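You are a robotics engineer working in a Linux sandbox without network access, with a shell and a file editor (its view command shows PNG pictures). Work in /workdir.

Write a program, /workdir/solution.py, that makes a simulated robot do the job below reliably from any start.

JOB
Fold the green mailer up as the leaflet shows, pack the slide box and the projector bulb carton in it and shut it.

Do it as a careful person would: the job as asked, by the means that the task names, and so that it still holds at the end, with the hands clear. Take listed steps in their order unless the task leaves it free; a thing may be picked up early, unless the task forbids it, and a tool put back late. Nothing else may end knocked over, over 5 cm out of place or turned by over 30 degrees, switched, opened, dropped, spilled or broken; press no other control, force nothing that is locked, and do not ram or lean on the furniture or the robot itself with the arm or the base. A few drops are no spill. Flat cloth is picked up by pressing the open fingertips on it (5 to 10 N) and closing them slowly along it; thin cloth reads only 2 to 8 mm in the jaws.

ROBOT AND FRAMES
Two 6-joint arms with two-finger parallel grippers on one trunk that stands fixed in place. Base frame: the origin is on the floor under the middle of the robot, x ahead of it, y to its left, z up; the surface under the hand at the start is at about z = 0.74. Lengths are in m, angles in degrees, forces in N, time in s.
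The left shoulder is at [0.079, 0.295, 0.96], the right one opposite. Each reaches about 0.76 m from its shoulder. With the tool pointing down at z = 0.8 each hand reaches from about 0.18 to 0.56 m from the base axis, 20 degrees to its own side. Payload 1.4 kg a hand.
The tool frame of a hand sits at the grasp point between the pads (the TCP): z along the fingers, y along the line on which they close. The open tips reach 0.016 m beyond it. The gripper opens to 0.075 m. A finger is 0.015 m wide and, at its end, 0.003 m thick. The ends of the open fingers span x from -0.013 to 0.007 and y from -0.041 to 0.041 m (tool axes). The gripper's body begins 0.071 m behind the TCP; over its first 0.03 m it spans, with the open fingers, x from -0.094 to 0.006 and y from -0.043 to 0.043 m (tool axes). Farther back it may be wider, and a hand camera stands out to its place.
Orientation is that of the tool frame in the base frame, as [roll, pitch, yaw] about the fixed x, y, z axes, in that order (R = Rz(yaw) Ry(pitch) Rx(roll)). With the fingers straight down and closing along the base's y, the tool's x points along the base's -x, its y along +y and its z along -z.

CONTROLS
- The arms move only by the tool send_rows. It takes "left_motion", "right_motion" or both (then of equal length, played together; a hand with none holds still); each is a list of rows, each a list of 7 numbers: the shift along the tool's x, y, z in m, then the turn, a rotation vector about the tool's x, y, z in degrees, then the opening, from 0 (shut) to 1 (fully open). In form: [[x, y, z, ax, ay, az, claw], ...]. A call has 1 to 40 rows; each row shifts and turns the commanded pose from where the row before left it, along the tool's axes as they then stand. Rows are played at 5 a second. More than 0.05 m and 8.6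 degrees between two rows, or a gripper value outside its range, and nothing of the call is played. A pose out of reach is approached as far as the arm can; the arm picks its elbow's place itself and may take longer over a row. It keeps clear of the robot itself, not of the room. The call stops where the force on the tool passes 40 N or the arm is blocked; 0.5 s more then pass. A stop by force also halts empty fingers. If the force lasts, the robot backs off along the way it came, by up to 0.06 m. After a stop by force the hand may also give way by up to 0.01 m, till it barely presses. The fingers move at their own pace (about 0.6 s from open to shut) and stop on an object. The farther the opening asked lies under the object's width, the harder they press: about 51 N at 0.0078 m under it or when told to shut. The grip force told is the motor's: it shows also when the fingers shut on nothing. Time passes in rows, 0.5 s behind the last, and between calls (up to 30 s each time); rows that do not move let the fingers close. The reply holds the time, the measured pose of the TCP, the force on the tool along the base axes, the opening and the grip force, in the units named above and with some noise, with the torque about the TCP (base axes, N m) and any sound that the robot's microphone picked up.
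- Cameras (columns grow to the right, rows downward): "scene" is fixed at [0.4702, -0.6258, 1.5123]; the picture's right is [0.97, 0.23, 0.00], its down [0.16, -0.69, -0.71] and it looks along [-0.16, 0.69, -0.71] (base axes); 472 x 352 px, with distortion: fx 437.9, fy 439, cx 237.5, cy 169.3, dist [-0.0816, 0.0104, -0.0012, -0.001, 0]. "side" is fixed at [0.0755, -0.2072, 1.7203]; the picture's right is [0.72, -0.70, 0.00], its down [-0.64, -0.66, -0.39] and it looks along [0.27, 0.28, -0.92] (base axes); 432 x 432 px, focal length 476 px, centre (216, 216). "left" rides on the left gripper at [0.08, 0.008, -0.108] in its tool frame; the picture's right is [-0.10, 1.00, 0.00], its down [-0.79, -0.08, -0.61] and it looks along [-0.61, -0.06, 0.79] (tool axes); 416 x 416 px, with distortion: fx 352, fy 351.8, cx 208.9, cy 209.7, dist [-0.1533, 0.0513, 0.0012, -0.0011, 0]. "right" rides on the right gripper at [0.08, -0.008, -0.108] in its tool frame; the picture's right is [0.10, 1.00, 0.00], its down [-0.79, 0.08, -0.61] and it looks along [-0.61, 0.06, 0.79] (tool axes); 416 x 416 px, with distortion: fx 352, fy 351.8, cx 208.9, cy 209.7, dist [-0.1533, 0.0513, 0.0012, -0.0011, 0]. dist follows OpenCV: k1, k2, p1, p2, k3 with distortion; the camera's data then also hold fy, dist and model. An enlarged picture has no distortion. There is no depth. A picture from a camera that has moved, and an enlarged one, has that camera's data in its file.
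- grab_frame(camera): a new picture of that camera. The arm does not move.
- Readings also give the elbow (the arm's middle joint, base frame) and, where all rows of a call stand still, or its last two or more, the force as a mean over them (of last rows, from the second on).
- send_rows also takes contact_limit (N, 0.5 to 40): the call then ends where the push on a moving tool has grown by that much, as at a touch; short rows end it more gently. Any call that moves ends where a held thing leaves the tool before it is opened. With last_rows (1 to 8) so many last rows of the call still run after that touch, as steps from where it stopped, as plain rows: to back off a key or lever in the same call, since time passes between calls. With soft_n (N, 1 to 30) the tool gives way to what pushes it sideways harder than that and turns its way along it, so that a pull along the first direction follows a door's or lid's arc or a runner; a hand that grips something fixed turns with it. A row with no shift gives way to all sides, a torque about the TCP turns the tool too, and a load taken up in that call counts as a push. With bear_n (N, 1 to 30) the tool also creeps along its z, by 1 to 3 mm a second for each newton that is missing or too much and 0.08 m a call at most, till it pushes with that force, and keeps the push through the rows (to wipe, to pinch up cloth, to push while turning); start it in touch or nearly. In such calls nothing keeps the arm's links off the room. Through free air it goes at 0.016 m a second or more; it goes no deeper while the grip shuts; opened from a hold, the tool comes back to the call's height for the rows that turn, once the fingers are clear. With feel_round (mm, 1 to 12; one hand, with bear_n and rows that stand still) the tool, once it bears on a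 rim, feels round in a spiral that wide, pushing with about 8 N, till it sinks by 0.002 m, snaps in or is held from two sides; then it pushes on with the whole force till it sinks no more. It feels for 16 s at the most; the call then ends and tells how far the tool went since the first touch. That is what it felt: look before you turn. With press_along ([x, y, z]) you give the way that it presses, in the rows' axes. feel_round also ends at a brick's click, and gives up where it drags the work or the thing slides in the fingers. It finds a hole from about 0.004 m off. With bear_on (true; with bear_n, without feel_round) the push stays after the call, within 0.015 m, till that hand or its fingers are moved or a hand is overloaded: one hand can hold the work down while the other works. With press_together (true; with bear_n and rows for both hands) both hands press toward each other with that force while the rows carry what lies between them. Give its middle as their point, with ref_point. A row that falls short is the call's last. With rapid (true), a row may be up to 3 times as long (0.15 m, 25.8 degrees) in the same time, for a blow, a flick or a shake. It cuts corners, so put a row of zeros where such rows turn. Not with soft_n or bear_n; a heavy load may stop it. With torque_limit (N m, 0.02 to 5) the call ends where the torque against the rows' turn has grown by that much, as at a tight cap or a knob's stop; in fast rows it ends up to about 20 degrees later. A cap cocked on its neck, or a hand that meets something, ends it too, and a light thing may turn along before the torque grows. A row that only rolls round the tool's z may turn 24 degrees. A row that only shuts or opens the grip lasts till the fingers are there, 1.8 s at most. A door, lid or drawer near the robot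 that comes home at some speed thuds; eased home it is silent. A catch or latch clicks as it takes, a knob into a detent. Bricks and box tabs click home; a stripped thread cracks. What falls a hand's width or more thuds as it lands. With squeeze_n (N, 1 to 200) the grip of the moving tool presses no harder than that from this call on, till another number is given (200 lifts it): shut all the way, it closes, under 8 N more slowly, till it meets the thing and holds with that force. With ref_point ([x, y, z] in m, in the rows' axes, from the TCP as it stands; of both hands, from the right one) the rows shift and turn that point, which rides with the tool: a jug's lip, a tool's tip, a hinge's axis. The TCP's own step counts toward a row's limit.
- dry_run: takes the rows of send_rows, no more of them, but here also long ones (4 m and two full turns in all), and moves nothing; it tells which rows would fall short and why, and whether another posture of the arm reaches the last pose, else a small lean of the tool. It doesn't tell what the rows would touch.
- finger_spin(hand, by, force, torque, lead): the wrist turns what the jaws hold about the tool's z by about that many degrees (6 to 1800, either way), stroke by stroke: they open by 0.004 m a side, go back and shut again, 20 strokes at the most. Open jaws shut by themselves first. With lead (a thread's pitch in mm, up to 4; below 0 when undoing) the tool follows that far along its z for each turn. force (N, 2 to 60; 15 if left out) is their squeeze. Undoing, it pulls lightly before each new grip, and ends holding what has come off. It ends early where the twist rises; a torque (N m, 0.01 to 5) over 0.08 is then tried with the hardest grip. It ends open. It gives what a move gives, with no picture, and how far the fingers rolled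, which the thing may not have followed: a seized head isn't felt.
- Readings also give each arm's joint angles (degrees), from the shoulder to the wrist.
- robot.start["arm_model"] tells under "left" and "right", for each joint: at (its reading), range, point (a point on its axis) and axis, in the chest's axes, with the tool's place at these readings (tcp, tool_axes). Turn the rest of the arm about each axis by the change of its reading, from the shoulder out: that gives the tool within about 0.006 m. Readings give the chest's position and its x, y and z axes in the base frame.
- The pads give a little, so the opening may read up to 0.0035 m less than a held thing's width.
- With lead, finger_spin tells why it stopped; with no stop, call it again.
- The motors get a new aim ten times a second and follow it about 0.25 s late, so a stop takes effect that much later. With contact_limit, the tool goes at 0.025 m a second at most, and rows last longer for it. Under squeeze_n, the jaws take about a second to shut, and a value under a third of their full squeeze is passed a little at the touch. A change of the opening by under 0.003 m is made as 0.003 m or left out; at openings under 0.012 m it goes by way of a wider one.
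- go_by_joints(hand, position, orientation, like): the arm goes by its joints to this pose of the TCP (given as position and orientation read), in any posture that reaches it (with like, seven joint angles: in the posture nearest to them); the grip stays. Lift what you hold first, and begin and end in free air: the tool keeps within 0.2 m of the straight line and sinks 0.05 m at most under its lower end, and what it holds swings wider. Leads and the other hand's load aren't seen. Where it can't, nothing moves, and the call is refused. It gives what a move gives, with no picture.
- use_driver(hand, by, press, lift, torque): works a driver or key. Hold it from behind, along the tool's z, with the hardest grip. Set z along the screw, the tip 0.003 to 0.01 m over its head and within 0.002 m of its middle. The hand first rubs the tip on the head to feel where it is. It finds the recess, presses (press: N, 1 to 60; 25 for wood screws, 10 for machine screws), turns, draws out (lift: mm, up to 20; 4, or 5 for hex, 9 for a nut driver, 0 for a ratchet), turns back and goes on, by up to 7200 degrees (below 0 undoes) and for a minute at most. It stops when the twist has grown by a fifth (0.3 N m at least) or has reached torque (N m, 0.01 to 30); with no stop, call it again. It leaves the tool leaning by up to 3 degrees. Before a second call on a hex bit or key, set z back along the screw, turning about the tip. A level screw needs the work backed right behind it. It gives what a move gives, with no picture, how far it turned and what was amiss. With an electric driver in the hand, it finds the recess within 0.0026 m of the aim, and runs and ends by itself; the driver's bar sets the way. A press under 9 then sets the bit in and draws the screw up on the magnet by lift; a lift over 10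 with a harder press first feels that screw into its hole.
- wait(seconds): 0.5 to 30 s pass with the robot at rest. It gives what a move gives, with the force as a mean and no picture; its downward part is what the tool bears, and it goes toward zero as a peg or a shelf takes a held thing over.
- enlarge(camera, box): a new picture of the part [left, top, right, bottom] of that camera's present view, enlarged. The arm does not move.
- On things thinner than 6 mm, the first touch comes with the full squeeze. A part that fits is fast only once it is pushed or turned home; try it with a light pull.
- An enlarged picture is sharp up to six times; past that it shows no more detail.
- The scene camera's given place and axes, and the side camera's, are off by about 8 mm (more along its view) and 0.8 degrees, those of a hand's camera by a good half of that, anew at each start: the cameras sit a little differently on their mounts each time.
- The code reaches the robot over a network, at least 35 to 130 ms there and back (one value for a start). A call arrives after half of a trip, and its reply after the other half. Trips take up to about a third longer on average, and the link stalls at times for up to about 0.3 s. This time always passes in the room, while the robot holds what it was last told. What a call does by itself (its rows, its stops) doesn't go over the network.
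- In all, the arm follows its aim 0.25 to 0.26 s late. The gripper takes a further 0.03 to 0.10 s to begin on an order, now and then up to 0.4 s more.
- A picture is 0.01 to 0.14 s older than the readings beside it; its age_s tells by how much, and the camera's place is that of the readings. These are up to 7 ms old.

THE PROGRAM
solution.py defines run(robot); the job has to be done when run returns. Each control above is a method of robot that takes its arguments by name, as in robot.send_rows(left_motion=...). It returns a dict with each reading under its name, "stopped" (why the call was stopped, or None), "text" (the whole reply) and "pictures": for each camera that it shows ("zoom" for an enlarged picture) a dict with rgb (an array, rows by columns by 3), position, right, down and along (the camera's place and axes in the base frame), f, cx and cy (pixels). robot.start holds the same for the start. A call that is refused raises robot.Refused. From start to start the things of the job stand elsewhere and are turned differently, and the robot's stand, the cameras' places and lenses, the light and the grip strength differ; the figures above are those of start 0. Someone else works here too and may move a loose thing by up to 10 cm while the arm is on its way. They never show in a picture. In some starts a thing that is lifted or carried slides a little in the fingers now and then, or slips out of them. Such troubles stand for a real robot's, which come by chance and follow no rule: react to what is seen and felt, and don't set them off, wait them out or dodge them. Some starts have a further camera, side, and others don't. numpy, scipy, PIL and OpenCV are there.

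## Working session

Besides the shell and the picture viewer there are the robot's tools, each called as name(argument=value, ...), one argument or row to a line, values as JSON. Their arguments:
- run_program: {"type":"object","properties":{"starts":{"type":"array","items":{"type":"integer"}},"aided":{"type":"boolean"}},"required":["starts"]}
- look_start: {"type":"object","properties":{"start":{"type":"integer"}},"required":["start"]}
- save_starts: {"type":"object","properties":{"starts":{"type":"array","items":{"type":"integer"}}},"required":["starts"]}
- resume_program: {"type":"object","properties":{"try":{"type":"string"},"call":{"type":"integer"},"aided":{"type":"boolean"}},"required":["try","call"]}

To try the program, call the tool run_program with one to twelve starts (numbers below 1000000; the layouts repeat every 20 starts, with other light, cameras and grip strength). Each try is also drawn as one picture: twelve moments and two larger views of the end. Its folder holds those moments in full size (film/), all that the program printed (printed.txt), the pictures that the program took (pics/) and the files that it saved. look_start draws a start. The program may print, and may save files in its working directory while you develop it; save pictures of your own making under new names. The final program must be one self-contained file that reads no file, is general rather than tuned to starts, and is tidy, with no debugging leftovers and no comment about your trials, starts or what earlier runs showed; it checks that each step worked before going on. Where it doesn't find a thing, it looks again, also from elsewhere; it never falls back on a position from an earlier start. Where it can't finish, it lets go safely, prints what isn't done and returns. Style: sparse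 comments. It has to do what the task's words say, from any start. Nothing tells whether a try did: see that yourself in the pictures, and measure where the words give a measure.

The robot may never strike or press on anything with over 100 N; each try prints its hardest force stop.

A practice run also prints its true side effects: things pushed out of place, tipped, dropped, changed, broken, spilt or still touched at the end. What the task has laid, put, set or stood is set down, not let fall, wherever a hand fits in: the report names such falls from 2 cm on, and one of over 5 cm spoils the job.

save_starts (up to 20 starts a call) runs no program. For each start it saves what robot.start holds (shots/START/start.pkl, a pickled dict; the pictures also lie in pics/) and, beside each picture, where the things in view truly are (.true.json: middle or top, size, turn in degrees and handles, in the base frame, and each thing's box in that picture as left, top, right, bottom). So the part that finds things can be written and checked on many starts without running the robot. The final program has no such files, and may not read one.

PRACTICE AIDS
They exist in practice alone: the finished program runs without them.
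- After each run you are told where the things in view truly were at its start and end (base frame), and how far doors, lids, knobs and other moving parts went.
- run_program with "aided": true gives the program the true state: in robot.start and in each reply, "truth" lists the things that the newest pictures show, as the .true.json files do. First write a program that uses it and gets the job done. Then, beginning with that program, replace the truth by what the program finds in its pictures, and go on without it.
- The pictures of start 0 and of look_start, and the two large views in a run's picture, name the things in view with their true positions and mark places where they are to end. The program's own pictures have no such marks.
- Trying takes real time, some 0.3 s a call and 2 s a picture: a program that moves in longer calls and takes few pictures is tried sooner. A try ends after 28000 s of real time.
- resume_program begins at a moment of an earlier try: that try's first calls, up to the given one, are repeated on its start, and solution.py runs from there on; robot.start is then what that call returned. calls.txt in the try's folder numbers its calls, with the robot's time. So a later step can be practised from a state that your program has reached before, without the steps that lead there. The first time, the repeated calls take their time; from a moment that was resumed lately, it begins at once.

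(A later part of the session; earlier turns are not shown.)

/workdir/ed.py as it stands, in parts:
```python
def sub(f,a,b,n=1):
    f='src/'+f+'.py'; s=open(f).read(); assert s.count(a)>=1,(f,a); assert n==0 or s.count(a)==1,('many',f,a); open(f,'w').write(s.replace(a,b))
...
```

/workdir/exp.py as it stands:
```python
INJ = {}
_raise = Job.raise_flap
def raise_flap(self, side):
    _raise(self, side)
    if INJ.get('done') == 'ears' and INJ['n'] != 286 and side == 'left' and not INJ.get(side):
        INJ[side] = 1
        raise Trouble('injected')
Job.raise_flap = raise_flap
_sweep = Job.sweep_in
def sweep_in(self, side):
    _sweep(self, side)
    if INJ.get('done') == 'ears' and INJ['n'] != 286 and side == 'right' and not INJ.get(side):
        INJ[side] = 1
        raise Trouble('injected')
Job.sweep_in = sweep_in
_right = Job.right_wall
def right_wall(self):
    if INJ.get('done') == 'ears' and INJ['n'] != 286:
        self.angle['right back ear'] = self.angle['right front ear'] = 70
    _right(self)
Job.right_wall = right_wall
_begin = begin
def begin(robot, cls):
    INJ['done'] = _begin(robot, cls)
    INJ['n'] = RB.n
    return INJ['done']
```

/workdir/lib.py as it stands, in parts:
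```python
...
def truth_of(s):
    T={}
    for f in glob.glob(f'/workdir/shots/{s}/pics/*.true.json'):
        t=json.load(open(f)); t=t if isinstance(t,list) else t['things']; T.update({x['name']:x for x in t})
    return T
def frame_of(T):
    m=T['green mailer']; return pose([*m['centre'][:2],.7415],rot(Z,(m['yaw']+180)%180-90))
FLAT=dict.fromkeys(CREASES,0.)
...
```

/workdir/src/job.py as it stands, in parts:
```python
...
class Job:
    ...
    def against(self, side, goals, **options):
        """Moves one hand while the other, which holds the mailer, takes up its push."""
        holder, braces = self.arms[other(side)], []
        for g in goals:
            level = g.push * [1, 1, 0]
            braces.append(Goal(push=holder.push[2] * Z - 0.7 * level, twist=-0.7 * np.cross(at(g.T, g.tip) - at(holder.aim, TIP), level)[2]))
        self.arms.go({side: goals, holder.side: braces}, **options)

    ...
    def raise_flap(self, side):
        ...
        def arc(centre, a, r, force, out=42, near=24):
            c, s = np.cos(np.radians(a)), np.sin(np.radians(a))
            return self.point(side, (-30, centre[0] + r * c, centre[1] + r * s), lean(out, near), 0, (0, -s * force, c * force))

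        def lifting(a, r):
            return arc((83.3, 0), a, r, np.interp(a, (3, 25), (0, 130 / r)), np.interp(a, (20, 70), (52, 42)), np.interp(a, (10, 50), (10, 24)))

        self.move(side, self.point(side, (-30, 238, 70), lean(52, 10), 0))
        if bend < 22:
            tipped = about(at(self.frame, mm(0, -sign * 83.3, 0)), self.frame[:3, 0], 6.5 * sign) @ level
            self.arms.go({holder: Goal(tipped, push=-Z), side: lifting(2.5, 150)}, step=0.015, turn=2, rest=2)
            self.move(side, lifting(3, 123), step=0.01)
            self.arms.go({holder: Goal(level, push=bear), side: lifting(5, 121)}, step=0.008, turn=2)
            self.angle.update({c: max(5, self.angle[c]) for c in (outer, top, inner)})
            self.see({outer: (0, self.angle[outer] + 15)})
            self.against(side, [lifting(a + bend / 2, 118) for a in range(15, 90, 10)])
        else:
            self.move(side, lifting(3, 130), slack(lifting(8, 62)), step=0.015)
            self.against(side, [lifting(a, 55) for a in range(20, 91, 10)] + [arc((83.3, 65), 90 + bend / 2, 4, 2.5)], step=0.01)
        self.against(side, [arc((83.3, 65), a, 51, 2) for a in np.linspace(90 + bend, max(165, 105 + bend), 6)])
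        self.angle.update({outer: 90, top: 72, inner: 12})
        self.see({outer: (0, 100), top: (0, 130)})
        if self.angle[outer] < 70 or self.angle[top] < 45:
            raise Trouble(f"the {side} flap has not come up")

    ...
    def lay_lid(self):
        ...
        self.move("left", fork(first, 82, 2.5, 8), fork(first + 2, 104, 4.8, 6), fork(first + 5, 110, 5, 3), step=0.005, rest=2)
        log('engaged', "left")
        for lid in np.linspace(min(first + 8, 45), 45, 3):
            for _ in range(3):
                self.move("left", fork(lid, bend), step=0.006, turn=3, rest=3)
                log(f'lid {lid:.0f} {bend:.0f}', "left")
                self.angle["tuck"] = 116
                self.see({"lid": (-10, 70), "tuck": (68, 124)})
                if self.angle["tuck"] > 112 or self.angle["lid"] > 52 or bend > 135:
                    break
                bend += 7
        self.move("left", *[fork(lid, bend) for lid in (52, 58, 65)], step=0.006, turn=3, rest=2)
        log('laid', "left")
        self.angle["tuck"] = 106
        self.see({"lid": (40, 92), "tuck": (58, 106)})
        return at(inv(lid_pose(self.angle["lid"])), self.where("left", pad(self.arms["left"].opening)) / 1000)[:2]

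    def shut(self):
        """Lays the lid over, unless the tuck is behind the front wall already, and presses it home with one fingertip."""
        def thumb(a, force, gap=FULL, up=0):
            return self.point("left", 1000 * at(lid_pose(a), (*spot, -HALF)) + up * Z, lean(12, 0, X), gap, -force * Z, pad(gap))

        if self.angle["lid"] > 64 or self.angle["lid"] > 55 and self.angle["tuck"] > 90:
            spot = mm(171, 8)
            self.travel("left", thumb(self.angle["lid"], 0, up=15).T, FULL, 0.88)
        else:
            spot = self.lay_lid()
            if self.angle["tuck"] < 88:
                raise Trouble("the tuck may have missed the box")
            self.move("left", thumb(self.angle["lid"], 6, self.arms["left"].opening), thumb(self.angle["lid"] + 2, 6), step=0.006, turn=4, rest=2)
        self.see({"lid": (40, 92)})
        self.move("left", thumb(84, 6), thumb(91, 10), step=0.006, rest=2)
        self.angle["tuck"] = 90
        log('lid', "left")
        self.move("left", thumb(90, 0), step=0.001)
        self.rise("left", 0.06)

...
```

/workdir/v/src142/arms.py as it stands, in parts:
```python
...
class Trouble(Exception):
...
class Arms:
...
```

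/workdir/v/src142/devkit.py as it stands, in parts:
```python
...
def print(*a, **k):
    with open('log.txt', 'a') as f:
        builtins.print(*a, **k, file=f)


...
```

```bash
cd /workdir; cut -c1-170 runs/145_start217/log.txt | grep -v '^drift'; uptime; ps aux --sort=-%cpu | head -5 | cut -c1-150
```

```text
resuming front_wall 287 0.0
pinched l [-57 48 44] e [0 1 -2] g2.9 
 @296 pinch_front [403 -2] -3   fr=88 Rbaea=-0?
 @301 bring [374 0] -0   
 @312 step [373 1] -0   fr=83 Rbaea=-0/-12
ear r [47 -49 19] e [3 -3 -3] g0.0 
 @321 ear [372 1] -0   ba=64 Rbaea=97
ear r [-47 -49 19] e [-1 -2 -2] g0.0 
 @329 ear [373 1] -0   fr=69 Rfrea=97
 @339 step [373 3] -1   
ear l [47 49 19] e [5 1 1] g0.0 
 @348 ear [373 2] -1   ba=63 Lbaea=97
ear l [-47 49 19] e [-2 -0 -3] g0.0 
 @356 ear [373 3] -1   fr=72 Lfrea=99
== ears 358 t=532
pinched r [-66 -48 42] e [3 -2 -5] g2.9 
 @366 pinch_front [372 1] -0   fr=89
 @373 prop_back [373 2] -0   ba=87
 @380 raise_flap [372 -2] -0   Lou=5 Lto=5 Lin=5
 @386 raise_flap [373 -3] -1   Lou=91 Lto=76 Lin=12
 @394 sweep_in [374 -4] -1   fr=86 Lto=86
in r [-10 38 44] e [2 -3 -3] g0.0 
in r [-10 50 23] e [1 1 -1] g0.0 
in r [-10 64 11] e [3 -6 -4] g0.0 
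in r [-10 72 11] e [3 -4 -3] g0.0 
in r [-10 72 11] e [2 2 -1] g0.0 
in r [-10 72 11] e [2 2 -1] g0.0 
in r [-10 72 5] e [2 3 1] g0.0 
in r [-10 72 5] e [4 4 1] g0.0 
 @406 clamp [373 -4] -2   ba=84 Lfrea=99/89 Lbaea=97/89 Lou=88 Lto=81 Lin=95/102
 @412 prop_back [374 -6] -1   ba=87
pressed l [-12 77 68] e [1 -4 1] g4.0 
out r [-18 10 80] e [2 -3 -2] g0.0 
 @422 locate [375 -5] -1   fr=88? Lou=90 Lin=93/99 Rfrea=95 Rbaea=97
== left_wall 423 t=615
pinched l [-53 48 44] e [1 -0 -2] g2.9 
 @430 pinch_front [377 -9] -2   
 @435 bring [372 -3] -1   
 @442 raise_flap [372 -2] 0   Rou=3 Rto=5 Rin=5
 @448 raise_flap [374 2] 1   Rou=91 Rto=78 Rin=12
 @456 sweep_in [374 3] 1   Rto=85/88 Rin=12/9
in l [-10 -38 44] e [2 -2 -2] g0.0 
in l [-10 -50 23] e [2 -5 2] g0.0 
in l [-10 -64 11] e [4 1 0] g0.0 
in l [-10 -72 11] e [6 3 2] g0.0 
in l [-10 -72 11] e [4 -4 5] g0.0 
in l [-10 -72 11] e [4 -4 4] g0.0 
in l [-10 -72 5] e [2 -4 1] g0.0 
in l [-10 -72 5] e [4 -6 2] g0.0 
 @467 clamp [378 4] 1   Lto=86? Rfrea=95/90 Rbaea=97/90 Rou=88 Rto=81 Rin=95
pressed r [-12 -77 68] e [4 3 2] g4.0 
out l [-18 -10 80] e [1 -1 -2] g0.0 
 @477 locate [379 5] 0   Lto=86/81 Rou=90
== right_wall 478 t=677
 14:21:05 up 18:32,  0 users,  load average: 0.31, 0.13, 0.05
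USER       PID %CPU %MEM    VSZ   RSS TTY      STAT START   TIME COMMAND
root      8692  0.5  0.0      0     0 ?        I    02:45   3:47 [kdamond.0]
root         1  0.5  0.3  68004 15224 ?        S<Ll Dec25   5:34 /process_api --firecracker-init --addr 0.0.0.0:2024 --max-ws-buffer-size 32768 --bloc
root        15  0.0  0.0      0     0 ?        I    Dec25   0:14 [rcu_preempt]
```

```bash
cd /workdir; for f in runs/13[25]_start* runs/14[02]_start*; do grep -A1 '^laid' $f/log.txt | grep lay_lid | sed 's/.*lay_lid//' | grep -o 'li=[0-9/?]* tu=[0-9/?]*' | tr '\n' ';' ; done; echo; for f in runs/13[25]_start* runs/14[02]_start*; do grep -A1 '^lid 45' $f/log.txt | grep lay_lid | grep -o 'li=[0-9/?]* tu=[0-9/?]*' | tr '\n' ',' ; echo -n '; '; done; echo; grep -h 'Drawing back\|TROUBLE' runs/13[25]_start*/log.txt runs/140_start*/log.txt | cut -c1-110 | sort | uniq -c; grep -h '^STOP' runs/135_start*/log.txt runs/14[02]_start*/log.txt | sed 's/STOP in row [0-9]* //' | awk '{s=""; for(i=1;i<=NF;i++) if($i ~ /</) s=$i; print $3,$4,$5,s}' | sort | uniq -c | sort -rn
```

```text
li=75 tu=100/110;li=73 tu=106/109;li=74 tu=106;li=78 tu=94/104;li=76 tu=106;li=73 tu=97/103;li=73 tu=106/110;li=75 tu=106/111;li=76 tu=106/109;li=75 tu=106/109;li=77 tu=101/107;li=76 tu=106;li=79 tu=92/99;li=77 tu=93/104;li=84/81 tu=99;
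; ; ; ; ; ; ; ; ; ; ; ; ; ; ; ; ; ; ; ; li=54 tu=117,; li=47 tu=119/115,; li=49 tu=118/114,; li=48 tu=111/114,li=55 tu=113,; li=50 tu=119/115,; li=47 tu=118/115,; li=46 tu=117,; li=52 tu=124/114,; li=51 tu=118/115,; li=49 tu=118/115,; ; li=47 tu=118/115,; li=47 tu=119/115,; li=47 tu=118/115,; li=50/45 tu=111/115,li=51 tu=117,; ; li=53 tu=109,li=59 tu=108,li=65 tu=114/108,; 
      1 Drawing back, as a move ended early (stopped in row 6 (left hand): the held thing left the tool; the commanded
      1 Drawing back, as the left hand cannot reach [0.345 0.115 0.765].
      1 Drawing back, as the left hand cannot reach [0.346 0.12  0.766].
      1 Drawing back, as the left hand cannot reach [0.351 0.116 0.765].
      1 Drawing back, as the left hand cannot reach [0.392 0.312 0.784].
      1 Drawing back, as the left hand cannot reach [0.418 0.332 0.782].
      1 Drawing back, as the left hand cannot reach [0.419 0.331 0.782].
      1 Drawing back, as the mailer is not where it should be.
      1 TROUBLE the bulb carton is not found
      5 TROUBLE the crease 'lid' does not stay folded
      2 TROUBLE the crease 'right wing' does not stay folded
      1 TROUBLE the slide box does not lie in the box
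      1 TROUBLE the slide box is not found
      1 ~10 ~12 ~15 Drawing back, as the left hand cannot reach [0.45  0.273 0.919].
      1 ~15 Drawing back, as the left hand cannot reach [0.394 0.313 0.784].
      1 ~8 ~10 ~12 ~14 Drawing back, as the left hand cannot reach [0.441 0.169 0.893].
      1 ~8 ~12 Drawing back, as the left hand cannot reach [0.577 0.1   0.879].
      1 ~8 ~8 ~9 ~9 ~9 ~8 ~13 Drawing back, as the left hand cannot reach [0.446 0.152 0.874].
      1 ~8 ~9 ~10 ~11 ~11 ~12 ~12 ~11 ~11 ~9 ~13 Drawing back, as the left hand cannot reach [0.453 0.152 0.875].
      1 ~8 ~9 ~11 ~13 Drawing back, as the left hand cannot reach [0.441 0.157 0.891].
      1 ~9 ~12 ~14 Drawing back, as the left hand cannot reach [0.463 0.256 0.913].
      1 ~9 ~9 ~11 ~13 Drawing back, as the left hand cannot reach [0.451 0.154 0.894].
      7 the held thing move<lay_lid<shut<insist
      4 the held thing move<pry<pry_front<insist
      4 the force on move<pry<step<insist
      2 the force on move<pry<pry_front<insist
      2 the force on move<latch<side_wall<left_wall
      1 the held thing move<travel<withdraw<attempt
      1 the held thing move<shut<insist<close
      1 the held thing against<lift_back<step<insist
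```

```bash
cd /workdir; for r in 142_start217 140_start66 140_start61 140_start72; do echo $r; awk '/== lid_flaps/{p=1} p' runs/$r/log.txt | grep -v '^drift' | cut -c1-120; done
```

```text
142_start217
== lid_flaps 586 t=844
engaged l [37 4 148] e [1 1 -3] g40.3 
lid 6 118 l [32 4 145] e [-2 1 -0] g34.9 
 @593 lay_lid [371 6] 1   li=10 tu=115 Rin=93/96
lid 25 118 l [6 4 133] e [-2 -3 -0] g34.9 
 @597 lay_lid [370 5] 1   li=25 tu=115 Rin=93?
lid 45 118 l [-14 4 114] e [-3 -1 -6] g34.6 
 @601 lay_lid [375 5] 1   li=53 tu=109
STOP in row 4 (left hand): the held thing left the tool; the commanded pose i move<lay_lid<shut<insist l [-18 3 106] F[-
lid 45 125 l [-12 4 113] e [-8 3 -11] g30.2 
 @606 lay_lid [382 8] 0   ba=90 li=59 tu=108
lid 45 132 l [-10 4 113] e [-11 8 -16] g28.1 
 @610 lay_lid [390 16] -1   li=65 tu=114/108 Rin=93/96
laid l [-23 4 88] e [-10 8 -15] g27.4 
 @614 lay_lid [400 19] -3 E[-0 -5 -0]  li=84/81 tu=99
 @618 shut [409 23] -5 E[0 -4 -1]  li=92 tu=99/88
lid l [-72 7 66] e [-7 2 -3] g74.5 
 @627 shut [408 25] -5   li=89?
== close 630 t=897
140_start66
== lid_flaps 559 t=826
engaged l [37 4 148] e [-0 -0 -4] g41.9 
lid 6 118 l [32 4 145] e [-2 -0 -1] g34.2 
 @567 lay_lid [373 6] -1   li=9 tu=115
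lid 25 118 l [6 4 133] e [-2 -3 1] g34.2 
 @572 lay_lid [372 6] -1   li=26 tu=115
lid 45 118 l [-14 4 114] e [-3 -2 -1] g34.6 
 @577 lay_lid [372 6] -1   li=48 tu=111/114
STOP in row 5 (left hand): the held thing left the tool; the commanded pose i move<lay_lid<shut<insist l [-17 1 111] F[0
lid 45 125 l [-12 4 113] e [-7 3 -7] g31.4 
 @583 lay_lid [375 11] -1   li=55 tu=113
laid l [-25 4 88] e [-8 9 -11] g30.6 
 @588 lay_lid [379 25] -1   li=78 tu=94/104
 @592 shut [374 34] -2 E[-1 4 0]  li=89 tu=94/89
lid l [-66 -1 66] e [-4 4 -2] g74.6 
 @602 shut [373 31] -1   li=91?
== close 605 t=882
140_start61
== lid_flaps 512 t=768
engaged l [37 4 148] e [-1 1 -3] g39.6 
lid 5 118 l [32 4 145] e [-6 1 -0] g34.8 
 @519 lay_lid [366 3] 0   li=11 tu=116 Rto=86/83 Rin=93/96
lid 25 118 l [7 4 133] e [-5 -3 -3] g34.4 
 @523 lay_lid [366 1] 0   li=30 tu=115 Rin=93?
lid 45 118 l [-14 4 114] e [-6 0 -7] g32.8 
 @527 lay_lid [365 3] 0   li=54 tu=117
laid l [-27 4 88] e [-5 2 -10] g32.8 
 @531 lay_lid [365 10] 1   li=75 tu=100/110
 @535 shut [359 11] 1   li=89 tu=100/92 Rin=93/96
lid l [-60 -0 66] e [-0 3 -1] g74.8 
 @543 shut [359 13] 1   li=88?
== close 545 t=815
140_start72
== lid_flaps 462 t=721
engaged l [36 4 148] e [1 2 -4] g40.9 
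lid 6 118 l [31 4 145] e [-2 2 -1] g34.7 
 @469 lay_lid [371 5] 1   li=12 tu=116
lid 26 118 l [6 4 133] e [-6 0 -4] g34.7 
 @473 lay_lid [370 6] 1   ba=90 li=32 tu=115
lid 45 118 l [-14 4 114] e [-5 2 -6] g34.5 
 @477 lay_lid [370 8] 0   li=52 tu=124/114
laid l [-27 4 88] e [-4 4 -10] g34.5 
 @481 lay_lid [371 13] 0   li=75 tu=106/111
 @485 shut [368 20] -1   li=89 tu=106/91
lid l [-59 2 66] e [2 -0 -1] g75.0 
 @493 shut [368 19] -0   li=90?
== close 495 t=766
```

```bash
cd /workdir; cat > e5.py <<'E'
from ed import *
sub('job','if self.angle["tuck"] > 112 or self.angle["lid"] > 52 or bend > 135:','if self.angle["tuck"] + np.clip(self.angle["lid"] - 46, 0, 6) > 111 or bend > 135:')
sub('job','if self.angle["tuck"] < 88:','if self.angle["lid"] + self.angle["tuck"] < 163:')
sub('job','''            self.against(side, [lifting(a + bend / 2, 118) for a in range(15, 90, 10)])
''','''            path, reach = [lifting(a + bend / 2, 118) for a in range(15, 90, 10)], 51
''')
sub('job','''            self.against(side, [lifting(a, 55) for a in range(20, 91, 10)] + [arc((83.3, 65), 90 + bend / 2, 4, 2.5)], step=0.01)
        self.against(side, [arc((83.3, 65), a, 51, 2) for a in np.linspace(90 + bend, max(165, 105 + bend), 6)])
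''','''            path, reach = [lifting(a, 55) for a in range(20, 91, 10)] + [lifting(90, 76)], np.interp(bend, (40, 80), (51, 40))
        self.against(side, path)
        self.against(side, [arc((83.3, 65), a, reach, 102 / reach) for a in np.linspace(min(150, 90 + bend), max(165, 110 + bend), 6)])
''')
E
python3 e5.py; python3 - <<'E'
from lib import *
T={k:np.round(truth_of(k)['green mailer']['centre'][:2],3).tolist() for k in range(20)}
open('exp.py','w').write('LAY = %r\n'%T+'''
INJ = {}
def once(key, *lays):
    if INJ['lay'] in lays and key not in INJ:
        INJ[key] = 1
        print('INJECT', key)
        return True
_sweep = Job.sweep_in
def sweep_in(self, side):
    _sweep(self, side)
    if once('sweep', 3 if side == 'right' else 12):
        raise Trouble('injected')
Job.sweep_in = sweep_in
_lay, _pp = Job.lay_lid, panel_poses
def lay_lid(self):
    import sys
    if once('miss', 13, 0):
        globals()['panel_poses'] = lambda f, a: _pp(f, {**a, 'tuck': min(a['tuck'], 90)} if sys._getframe(1).f_code.co_name == 'fork' else a)
    try:
        spot = _lay(self)
    finally:
        globals()['panel_poses'] = _pp
    if once('alarm', 14):
        raise Trouble('injected')
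    return spot
Job.lay_lid = lay_lid
_see = Job.see
_begin = begin
def begin(robot, cls):
    done = _begin(robot, cls)
    c = RB.truth.get('green mailer', {}).get('centre', (9, 9))[:2]
    INJ['lay'] = min(LAY, key=lambda k: np.hypot(*np.subtract(LAY[k], c)))
    print('layout', INJ['lay'])
    return done
_go = Arms.go
def go(self, *a, **k):
    if RB.n > 730:
        print('CUT OFF')
        raise RuntimeError('cut off')
    return _go(self, *a, **k)
Arms.go = go
''')
print(T)
E
./b.sh; python3 fake.py | head -3; sed -n '/def raise_flap/,/def sweep_in/p' src/job.py
```

```text
{0: [0.27, 0.08], 1: [0.289, -0.032], 2: [0.349, 0.02], 3: [0.31, -0.07], 4: [0.392, -0.016], 5: [0.377, 0.095], 6: [0.283, 0.184], 7: [0.281, 0.054], 8: [0.279, -0.001], 9: [0.37, 0.002], 10: [0.383, -0.015], 11: [0.34, -0.076], 12: [0.323, 0.011], 13: [0.3, 0.042], 14: [0.294, 0.06], 15: [0.316, 0.019], 16: [0.414, -0.036], 17: [0.283, 0.124], 18: [0.336, -0.103], 19: [0.247, -0.025]}
2350
0.27 raise_back 359 spare 7 lean 0 plate 27
0.27 front_wall 175 spare 6 lean 0 plate 18
    def raise_flap(self, side):
        """A finger stands the side flap up and bends it over the ears. To let it under a flat flap, the holder tips the mailer.
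        A flap that is creased already is pushed up by its outer wall."""
        holder, (outer, top, inner) = other(side), side_creases(side)
        level, bear, sign = self.arms[holder].aim, self.arms[holder].push[2] * Z, 1 if side == "left" else -1
        bend = self.angle[top] + self.angle[inner]

        def arc(centre, a, r, force, out=42, near=24):
            c, s = np.cos(np.radians(a)), np.sin(np.radians(a))
            return self.point(side, (-30, centre[0] + r * c, centre[1] + r * s), lean(out, near), 0, (0, -s * force, c * force))

        def lifting(a, r):
            return arc((83.3, 0), a, r, np.interp(a, (3, 25), (0, 130 / r)), np.interp(a, (20, 70), (52, 42)), np.interp(a, (10, 50), (10, 24)))

        self.move(side, self.point(side, (-30, 238, 70), lean(52, 10), 0))
        if bend < 22:
            tipped = about(at(self.frame, mm(0, -sign * 83.3, 0)), self.frame[:3, 0], 6.5 * sign) @ level
            self.arms.go({holder: Goal(tipped, push=-Z), side: lifting(2.5, 150)}, step=0.015, turn=2, rest=2)
            self.move(side, lifting(3, 123), step=0.01)
            self.arms.go({holder: Goal(level, push=bear), side: lifting(5, 121)}, step=0.008, turn=2)
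            self.angle.update({c: max(5, self.angle[c]) for c in (outer, top, inner)})
            self.see({outer: (0, self.angle[outer] + 15)})
            path, reach = [lifting(a + bend / 2, 118) for a in range(15, 90, 10)], 51
        else:
            self.move(side, lifting(3, 130), slack(lifting(8, 62)), step=0.015)
            path, reach = [lifting(a, 55) for a in range(20, 91, 10)] + [lifting(90, 76)], np.interp(bend, (40, 80), (51, 40))
        self.against(side, path)
        self.against(side, [arc((83.3, 65), a, reach, 102 / reach) for a in np.linspace(min(150, 90 + bend), max(165, 110 + bend), 6)])
        self.angle.update({outer: 90, top: 72, inner: 12})
        self.see({outer: (0, 100), top: (0, 130)})
        if self.angle[outer] < 70 or self.angle[top] < 45:
            raise Trouble(f"the {side} flap has not come up")

    def sweep_in(self, side):
```

```bash
cd /workdir; cat exp.py; cat b.sh; ls; wc -l src/*.py solution.py
```

```text
LAY = {0: [0.27, 0.08], 1: [0.289, -0.032], 2: [0.349, 0.02], 3: [0.31, -0.07], 4: [0.392, -0.016], 5: [0.377, 0.095], 6: [0.283, 0.184], 7: [0.281, 0.054], 8: [0.279, -0.001], 9: [0.37, 0.002], 10: [0.383, -0.015], 11: [0.34, -0.076], 12: [0.323, 0.011], 13: [0.3, 0.042], 14: [0.294, 0.06], 15: [0.316, 0.019], 16: [0.414, -0.036], 17: [0.283, 0.124], 18: [0.336, -0.103], 19: [0.247, -0.025]}

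INJ = {}
def once(key, *lays):
    if INJ['lay'] in lays and key not in INJ:
        INJ[key] = 1
        print('INJECT', key)
        return True
_sweep = Job.sweep_in
def sweep_in(self, side):
    _sweep(self, side)
    if once('sweep', 3 if side == 'right' else 12):
        raise Trouble('injected')
Job.sweep_in = sweep_in
_lay, _pp = Job.lay_lid, panel_poses
def lay_lid(self):
    import sys
    if once('miss', 13, 0):
        globals()['panel_poses'] = lambda f, a: _pp(f, {**a, 'tuck': min(a['tuck'], 90)} if sys._getframe(1).f_code.co_name == 'fork' else a)
    try:
        spot = _lay(self)
    finally:
        globals()['panel_poses'] = _pp
    if once('alarm', 14):
        raise Trouble('injected')
    return spot
Job.lay_lid = lay_lid
_see = Job.see
_begin = begin
def begin(robot, cls):
    done = _begin(robot, cls)
    c = RB.truth.get('green mailer', {}).get('centre', (9, 9))[:2]
    INJ['lay'] = min(LAY, key=lambda k: np.hypot(*np.subtract(LAY[k], c)))
    print('layout', INJ['lay'])
    return done
_go = Arms.go
def go(self, *a, **k):
    if RB.n > 730:
        print('CUT OFF')
        raise RuntimeError('cut off')
    return _go(self, *a, **k)
Arms.go = go
#!/bin/bash
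# b.sh [last stage]
cat src/base.py src/model.py src/arms.py src/tools.py src/room.py src/sight.py src/eyes.py src/job.py src/devkit.py exp.py > solution.py
echo "LAST = '$1'" >> solution.py
python3 -m pyflakes solution.py 2>/dev/null | head; python3 -c "import ast;ast.parse(open('solution.py').read())"
b.sh
cal1.py
cal2.py
cal3.py
clr.py
col.py
d1.py
d10.py
d11.py
d12.py
d13.py
d14.py
d15.py
d2.py
d3.py
d4.py
d5.py
d6.py
d7.py
d8.py
d9.py
dev.py
dry1.py
dry2.py
dry3.py
dry4.py
e1.py
e2.py
e3.py
e4.py
e5.py
ed.py
exp.py
exp_roll.py
fake.py
fin.py
fr1.py
fr2.py
g1.py
g10.py
g11.py
g12.py
g13.py
g14.py
g15.py
g16.py
g17.py
g18.py
g2.py
g3.py
g4.py
g5.py
g6.py
g7.py
g8.py
g9.py
i1.py
i10.py
i2.py
i3.py
i4.py
i5.py
i6.py
i7.py
i8.py
i9.py
k1.py
k2.py
k3.py
k4.py
lay.py
lay2.py
lg.sh
lib.py
mont.py
opt.py
p1.py
p10.py
p11.py
p12.py
p13.py
p14.py
p2.py
p3.py
p4.py
p5.py
p6.py
p7.py
p8.py
p9.py
pics
plot.py
pre.py
q1.py
q10.py
q11.py
q2.py
q3.py
q4.py
q5.py
q6.py
q7.py
q8.py
q9.py
runs
shots
show.sh
solution.py
src
st.sh
start0
sv.py
t1.py
t_tuck.py
t_wing.py
v
    23 src/aid.py
   197 src/arms.py
   110 src/base.py
    20 src/cam0.py
    72 src/ctl0.py
   164 src/devkit.py
   124 src/devkit_old.py
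    86 src/eyes.py
   934 src/job.py
   155 src/job_old1.py
   606 src/job_old2.py
   694 src/job_old3.py
   778 src/job_old4.py
    45 src/model.py
    65 src/room.py
   254 src/sight.py
    27 src/tools.py
  1925 solution.py
  6279 total
```

run_program(
  starts=[80,83,85,86,88,92,93,94,95,96,97,99],
  aided=true,
)

```text
start 80: the program ran to its end; ended at 1049 s after 707 calls; force stops 0; side effects: none; picture: runs/146_start80/film.png
truly, at the start (base frame, m): green mailer middle [0.27, 0.08, 0.741], turned -87.0 degrees; slide box middle [0.388, 0.28, 0.749], turned 113.0 degrees; green mailer inside top [0.274, 0.08, 0.743], turned -87.0 degrees; projector bulb carton middle [0.422, -0.183, 0.749], turned -169.0 degrees; green mailer right outer wall middle [0.275, -0.036, 0.741], turned to -0.0 degrees (shut 90.0, open 0.0); green mailer right wall top middle [0.277, -0.072, 0.741], turned to -0.0 degrees (shut 90.0, open 0.0); green mailer left back ear middle [0.348, 0.186, 0.741], turned to 0.0 degrees (shut 90.0, open 0.0); green mailer right inner wall middle [0.278, -0.107, 0.741], turned to -0.0 degrees (shut 90.0, open 0.0); green mailer left wall top middle [0.264, 0.231, 0.741], turned to -0.0 degrees (shut 90.0, open 0.0); green mailer left outer wall middle [0.265, 0.196, 0.741], turned to -0.0 degrees (shut 90.0, open 0.0); green mailer left inner wall middle [0.262, 0.266, 0.741], turned to -0.0 degrees (shut 90.0, open 0.0); green mailer right front ear middle [0.192, -0.026, 0.741], turned to -0.0 degrees (shut 90.0, open 0.0); green mailer right back ear middle [0.357, -0.019, 0.741], turned to 0.0 degrees (shut 90.0, open 0.0); green mailer left lid wing middle [0.432, 0.183, 0.741], turned to 0.0 degrees (shut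 90.0, open 0.0); green mailer back wall middle [0.354, 0.083, 0.741], turned to -0.0 degrees (shut 90.0, open 0.0); green mailer left front ear middle [0.183, 0.179, 0.741], turned to -0.0 degrees (shut 90.0, open 0.0)
truly, at the end (base frame, m): green mailer middle [0.511, -0.019, 0.741], turned -100.0 degrees; slide box middle [0.513, -0.021, 0.752], turned 76.0 degrees; green mailer inside top [0.515, -0.02, 0.743], turned -100.0 degrees; projector bulb carton middle [0.517, -0.021, 0.771], turned -104.0 degrees; cartridge fuse middle [0.271, -0.48, 0.761], turned -90.0 degrees; cartridge fuse middle [0.319, -0.48, 0.761], turned -90.0 degrees; knurled panel nut middle [0.21, -0.451, 0.755], turned -90.0 degrees; main plug middle [0.39, -0.48, 0.772], turned -90.0 degrees; fuse parts board middle [0.3, -0.48, 0.752], turned -90.0 degrees; knurled panel nut middle [0.21, -0.509, 0.755], turned -90.0 degrees; scrap tray middle [0.4, 0.515, 0.754], turned -90.0 degrees; worn impeller middle [0.22, 0.56, 0.753], turned -90.0 degrees; pump strainer middle [0.325, 0.75, 0.904], turned -90.0 degrees; panel cover middle [0.208, -0.73, 0.751], turned -90.0 degrees; fuse panel middle [0.375, -0.73, 0.763], turned -90.0 degrees; green mailer right wall top middle [0.497, -0.098, 0.807], turned to 87.0 degrees (shut 90.0, open 0.0)
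truly, parts that move: green mailer right outer wall turns from 90 (shut) to 0 (open) degrees: -0 at the start, -1.3 to 90.5 on the way, 89.6 at the end; green mailer right wall top turns from 90 (shut) to 0 (open) degrees: -0 at the start, -1 to 98.3 on the way, 87 at the end; green mailer left back ear turns from 90 (shut) to 0 (open) degrees: 0 at the start, -15.4 to 170.6 on the way, 89.5 at the end; green mailer right inner wall turns from 90 (shut) to 0 (open) degrees: -0 at the start, -0.1 to 110 on the way, 92.3 at the end; green mailer left wall top turns from 90 (shut) to 0 (open) degrees: -0 at the start, -0.4 to 90.2 on the way, 80.6 at the end; green mailer left outer wall turns from 90 (shut) to 0 (open) degrees: -0 at the start, -0.1 to 90.6 on the way, 89.6 at the end; green mailer left inner wall turns from 90 (shut) to 0 (open) degrees: -0 at the start, -0 to 108.9 on the way, 98.6 at the end; green mailer right front ear turns from 90 (shut) to 0 (open) degrees: -0 at the start, -18.1 to 172 on the way, 89.5 at the end

start 83: the program ran to its end; ended at 763 s after 511 calls; force stops 0; side effects: none; picture: runs/146_start83/film.png
truly, at the start (base frame, m): green mailer middle [0.31, -0.07, 0.741], turned -66.0 degrees; slide box middle [0.501, 0.238, 0.749], turned 115.0 degrees; green mailer inside top [0.313, -0.069, 0.743], turned -66.0 degrees; projector bulb carton middle [0.541, -0.211, 0.749], turned 42.0 degrees; green mailer right outer wall middle [0.356, -0.177, 0.741], turned to -0.0 degrees (shut 90.0, open 0.0); green mailer left back ear middle [0.344, 0.057, 0.741], turned to 0.0 degrees (shut 90.0, open 0.0); green mailer right wall top middle [0.37, -0.21, 0.741], turned to -0.0 degrees (shut 90.0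, open 0.0); green mailer left outer wall middle [0.263, 0.036, 0.741], turned to -0.0 degrees (shut 90.0, open 0.0); green mailer left wall top middle [0.249, 0.069, 0.741], turned to -0.0 degrees (shut 90.0, open 0.0); green mailer right inner wall middle [0.384, -0.242, 0.741], turned to -0.0 degrees (shut 90.0, open 0.0); green mailer right front ear middle [0.275, -0.198, 0.741], turned to -0.0 degrees (shut 90.0, open 0.0); green mailer right back ear middle [0.426, -0.131, 0.741], turned to 0.0 degrees (shut 90.0, open 0.0); green mailer left inner wall middle [0.235, 0.101, 0.741], turned to -0.0 degrees (shut 90.0, open 0.0); green mailer left lid wing middle [0.423, 0.084, 0.741], turned to 0.0 degrees (shut 90.0, open 0.0); green mailer back wall middle [0.387, -0.037, 0.741], turned to -0.0 degrees (shut 90.0, open 0.0); green mailer front wall middle [0.233, -0.104, 0.741], turned to 0.0 degrees (shut 90.0, open 0.0)
truly, at the end (base frame, m): green mailer middle [0.39, 0.02, 0.741], turned -99.0 degrees; slide box middle [0.468, 0.298, 0.749], turned -179.0 degrees; green mailer inside top [0.394, 0.019, 0.743], turned -99.0 degrees; projector bulb carton middle [0.454, -0.273, 0.749], turned 0.0 degrees; worn impeller middle [0.32, 0.51, 0.753], turned -90.0 degrees; cartridge fuse middle [0.419, -0.53, 0.761], turned -90.0 degrees; fuse parts board middle [0.4, -0.53, 0.752], turned -90.0 degrees; main plug middle [0.49, -0.53, 0.772], turned -90.0 degrees; scrap tray middle [0.5, 0.465, 0.754], turned -90.0 degrees; pump motor middle [0.425, 0.7, 0.828], turned -90.0 degrees; green mailer right wall top middle [0.368, -0.11, 0.788], turned to 55.3 degrees (shut 90.0, open 0.0); green mailer right inner wall middle [0.371, -0.091, 0.817], turned to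 30.3 degrees (shut 90.0, open 0.0); green mailer left lid wing middle [0.458, 0.106, 0.856], turned to -0.9 degrees (shut 90.0, open 0.0); green mailer left wall top middle [0.403, 0.099, 0.806], turned to 93.1 degrees (shut 90.0, open 0.0); green mailer left front ear middle [0.374, 0.104, 0.773], turned to 89.4 degrees (shut 90.0, open 0.0); green mailer right lid wing middle [0.426, -0.083, 0.856], turned to 0.1 degrees (shut 90.0, open 0.0)
truly, parts that move: green mailer right outer wall turns from 90 (shut) to 0 (open) degrees: -0 at the start, -1.3 to 90.5 on the way, 41.4 at the end; green mailer left back ear turns from 90 (shut) to 0 (open) degrees: 0 at the start, -14.7 to 172 on the way, 89.4 at the end; green mailer right wall top turns from 90 (shut) to 0 (open) degrees: -0 at the start, -0.6 to 98.4 on the way, 55.3 at the end; green mailer left outer wall turns from 90 (shut) to 0 (open) degrees: -0 at the start, -0.1 to 90.6 on the way, 89.6 at the end; green mailer left wall top turns from 90 (shut) to 0 (open) degrees: -0 at the start, -0 to 94.1 on the way, 93.1 at the end; green mailer right inner wall turns from 90 (shut) to 0 (open) degrees: -0 at the start, -0 to 63.3 on the way, 30.3 at the end; green mailer right front ear turns from 90 (shut) to 0 (open) degrees: -0 at the start, -20.6 to 172 on the way, 93 at the end; green mailer right back ear turns from 90 (shut) to 0 (open) degrees: 0 at the start, -14.2 to 172 on the way, 89.8 at the end

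start 85: the program ran to its end; ended at 814 s after 551 calls; force stops 0; side effects: none; picture: runs/146_start85/film.png
truly, at the start (base frame, m): green mailer middle [0.377, 0.095, 0.741], turned -79.0 degrees; slide box middle [0.543, 0.329, 0.749], turned -109.0 degrees; green mailer inside top [0.381, 0.096, 0.743], turned -79.0 degrees; projector bulb carton middle [0.558, -0.146, 0.749], turned 4.0 degrees; cartridge fuse middle [0.371, -0.43, 0.761], turned -90.0 degrees; cartridge fuse middle [0.419, -0.43, 0.761], turned -90.0 degrees; knurled panel nut middle [0.31, -0.459, 0.755], turned -90.0 degrees; knurled panel nut middle [0.31, -0.401, 0.755], turned -90.0 degrees; fuse parts board middle [0.4, -0.43, 0.752], turned -90.0 degrees; worn impeller middle [0.32, 0.61, 0.753], turned -90.0 degrees; main plug middle [0.49, -0.43, 0.772], turned -90.0 degrees; pump strainer middle [0.425, 0.8, 0.904], turned -90.0 degrees; pump housing middle [0.434, 0.792, 0.869], turned -90.0 degrees; pump gasket middle [0.425, 0.8, 0.841], turned -90.0 degrees; panel cover middle [0.308, -0.68, 0.751], turned -90.0 degrees; scrap tray middle [0.5, 0.565, 0.754], turned -90.0 degrees
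truly, at the end (base frame, m): green mailer middle [0.365, 0.016, 0.741], turned -90.0 degrees; slide box middle [0.365, 0.016, 0.752], turned 89.0 degrees; green mailer inside top [0.369, 0.016, 0.743], turned -90.0 degrees; projector bulb carton middle [0.367, 0.015, 0.771], turned 90.0 degrees; knurled panel nut middle [0.31, -0.401, 0.755], turned -90.0 degrees; knurled panel nut middle [0.31, -0.459, 0.755], turned -90.0 degrees; cartridge fuse middle [0.371, -0.43, 0.761], turned -90.0 degrees; cartridge fuse middle [0.419, -0.43, 0.761], turned -90.0 degrees; fuse parts board middle [0.4, -0.43, 0.752], turned -90.0 degrees; main plug middle [0.49, -0.43, 0.772], turned -90.0 degrees; worn impeller middle [0.32, 0.61, 0.753], turned -90.0 degrees; scrap tray middle [0.5, 0.565, 0.754], turned -90.0 degrees; panel cover middle [0.308, -0.68, 0.751], turned -90.0 degrees; green mailer left wall top middle [0.365, 0.097, 0.807], turned to 81.0 degrees (shut 90.0, open 0.0); green mailer left front ear middle [0.336, 0.097, 0.773], turned to 89.5 degrees (shut 90.0, open 0.0); green mailer left outer wall middle [0.365, 0.1, 0.774], turned to 89.6 degrees (shut 90.0, open 0.0)
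truly, parts that move: green mailer left inner wall turns from 90 (shut) to 0 (open) degrees: -0 at the start, -0 to 109.9 on the way, 98.2 at the end; green mailer left wall top turns from 90 (shut) to 0 (open) degrees: -0 at the start, -0.2 to 90.1 on the way, 81 at the end; green mailer left outer wall turns from 90 (shut) to 0 (open) degrees: -0 at the start, -0.1 to 90.7 on the way, 89.6 at the end; green mailer left front ear turns from 90 (shut) to 0 (open) degrees: -0 at the start, -16 to 172 on the way, 89.5 at the end; green mailer back wall turns from 90 (shut) to 0 (open) degrees: -0 at the start, -0 to 95.8 on the way, 91.2 at the end; green mailer right back ear turns from 90 (shut) to 0 (open) degrees: 0 at the start, -14.4 to 172 on the way, 89.5 at the end; green mailer right outer wall turns from 90 (shut) to 0 (open) degrees: -0 at the start, -2.4 to 90.5 on the way, 89.6 at the end; green mailer front wall turns from 90 (shut) to 0 (open) degrees: 0 at the start, 0 to 143.9 on the way, 89.2 at the end

start 86: the program ran to its end; ended at 886 s after 588 calls; force stops 0; side effects: none; picture: runs/146_start86/film.png
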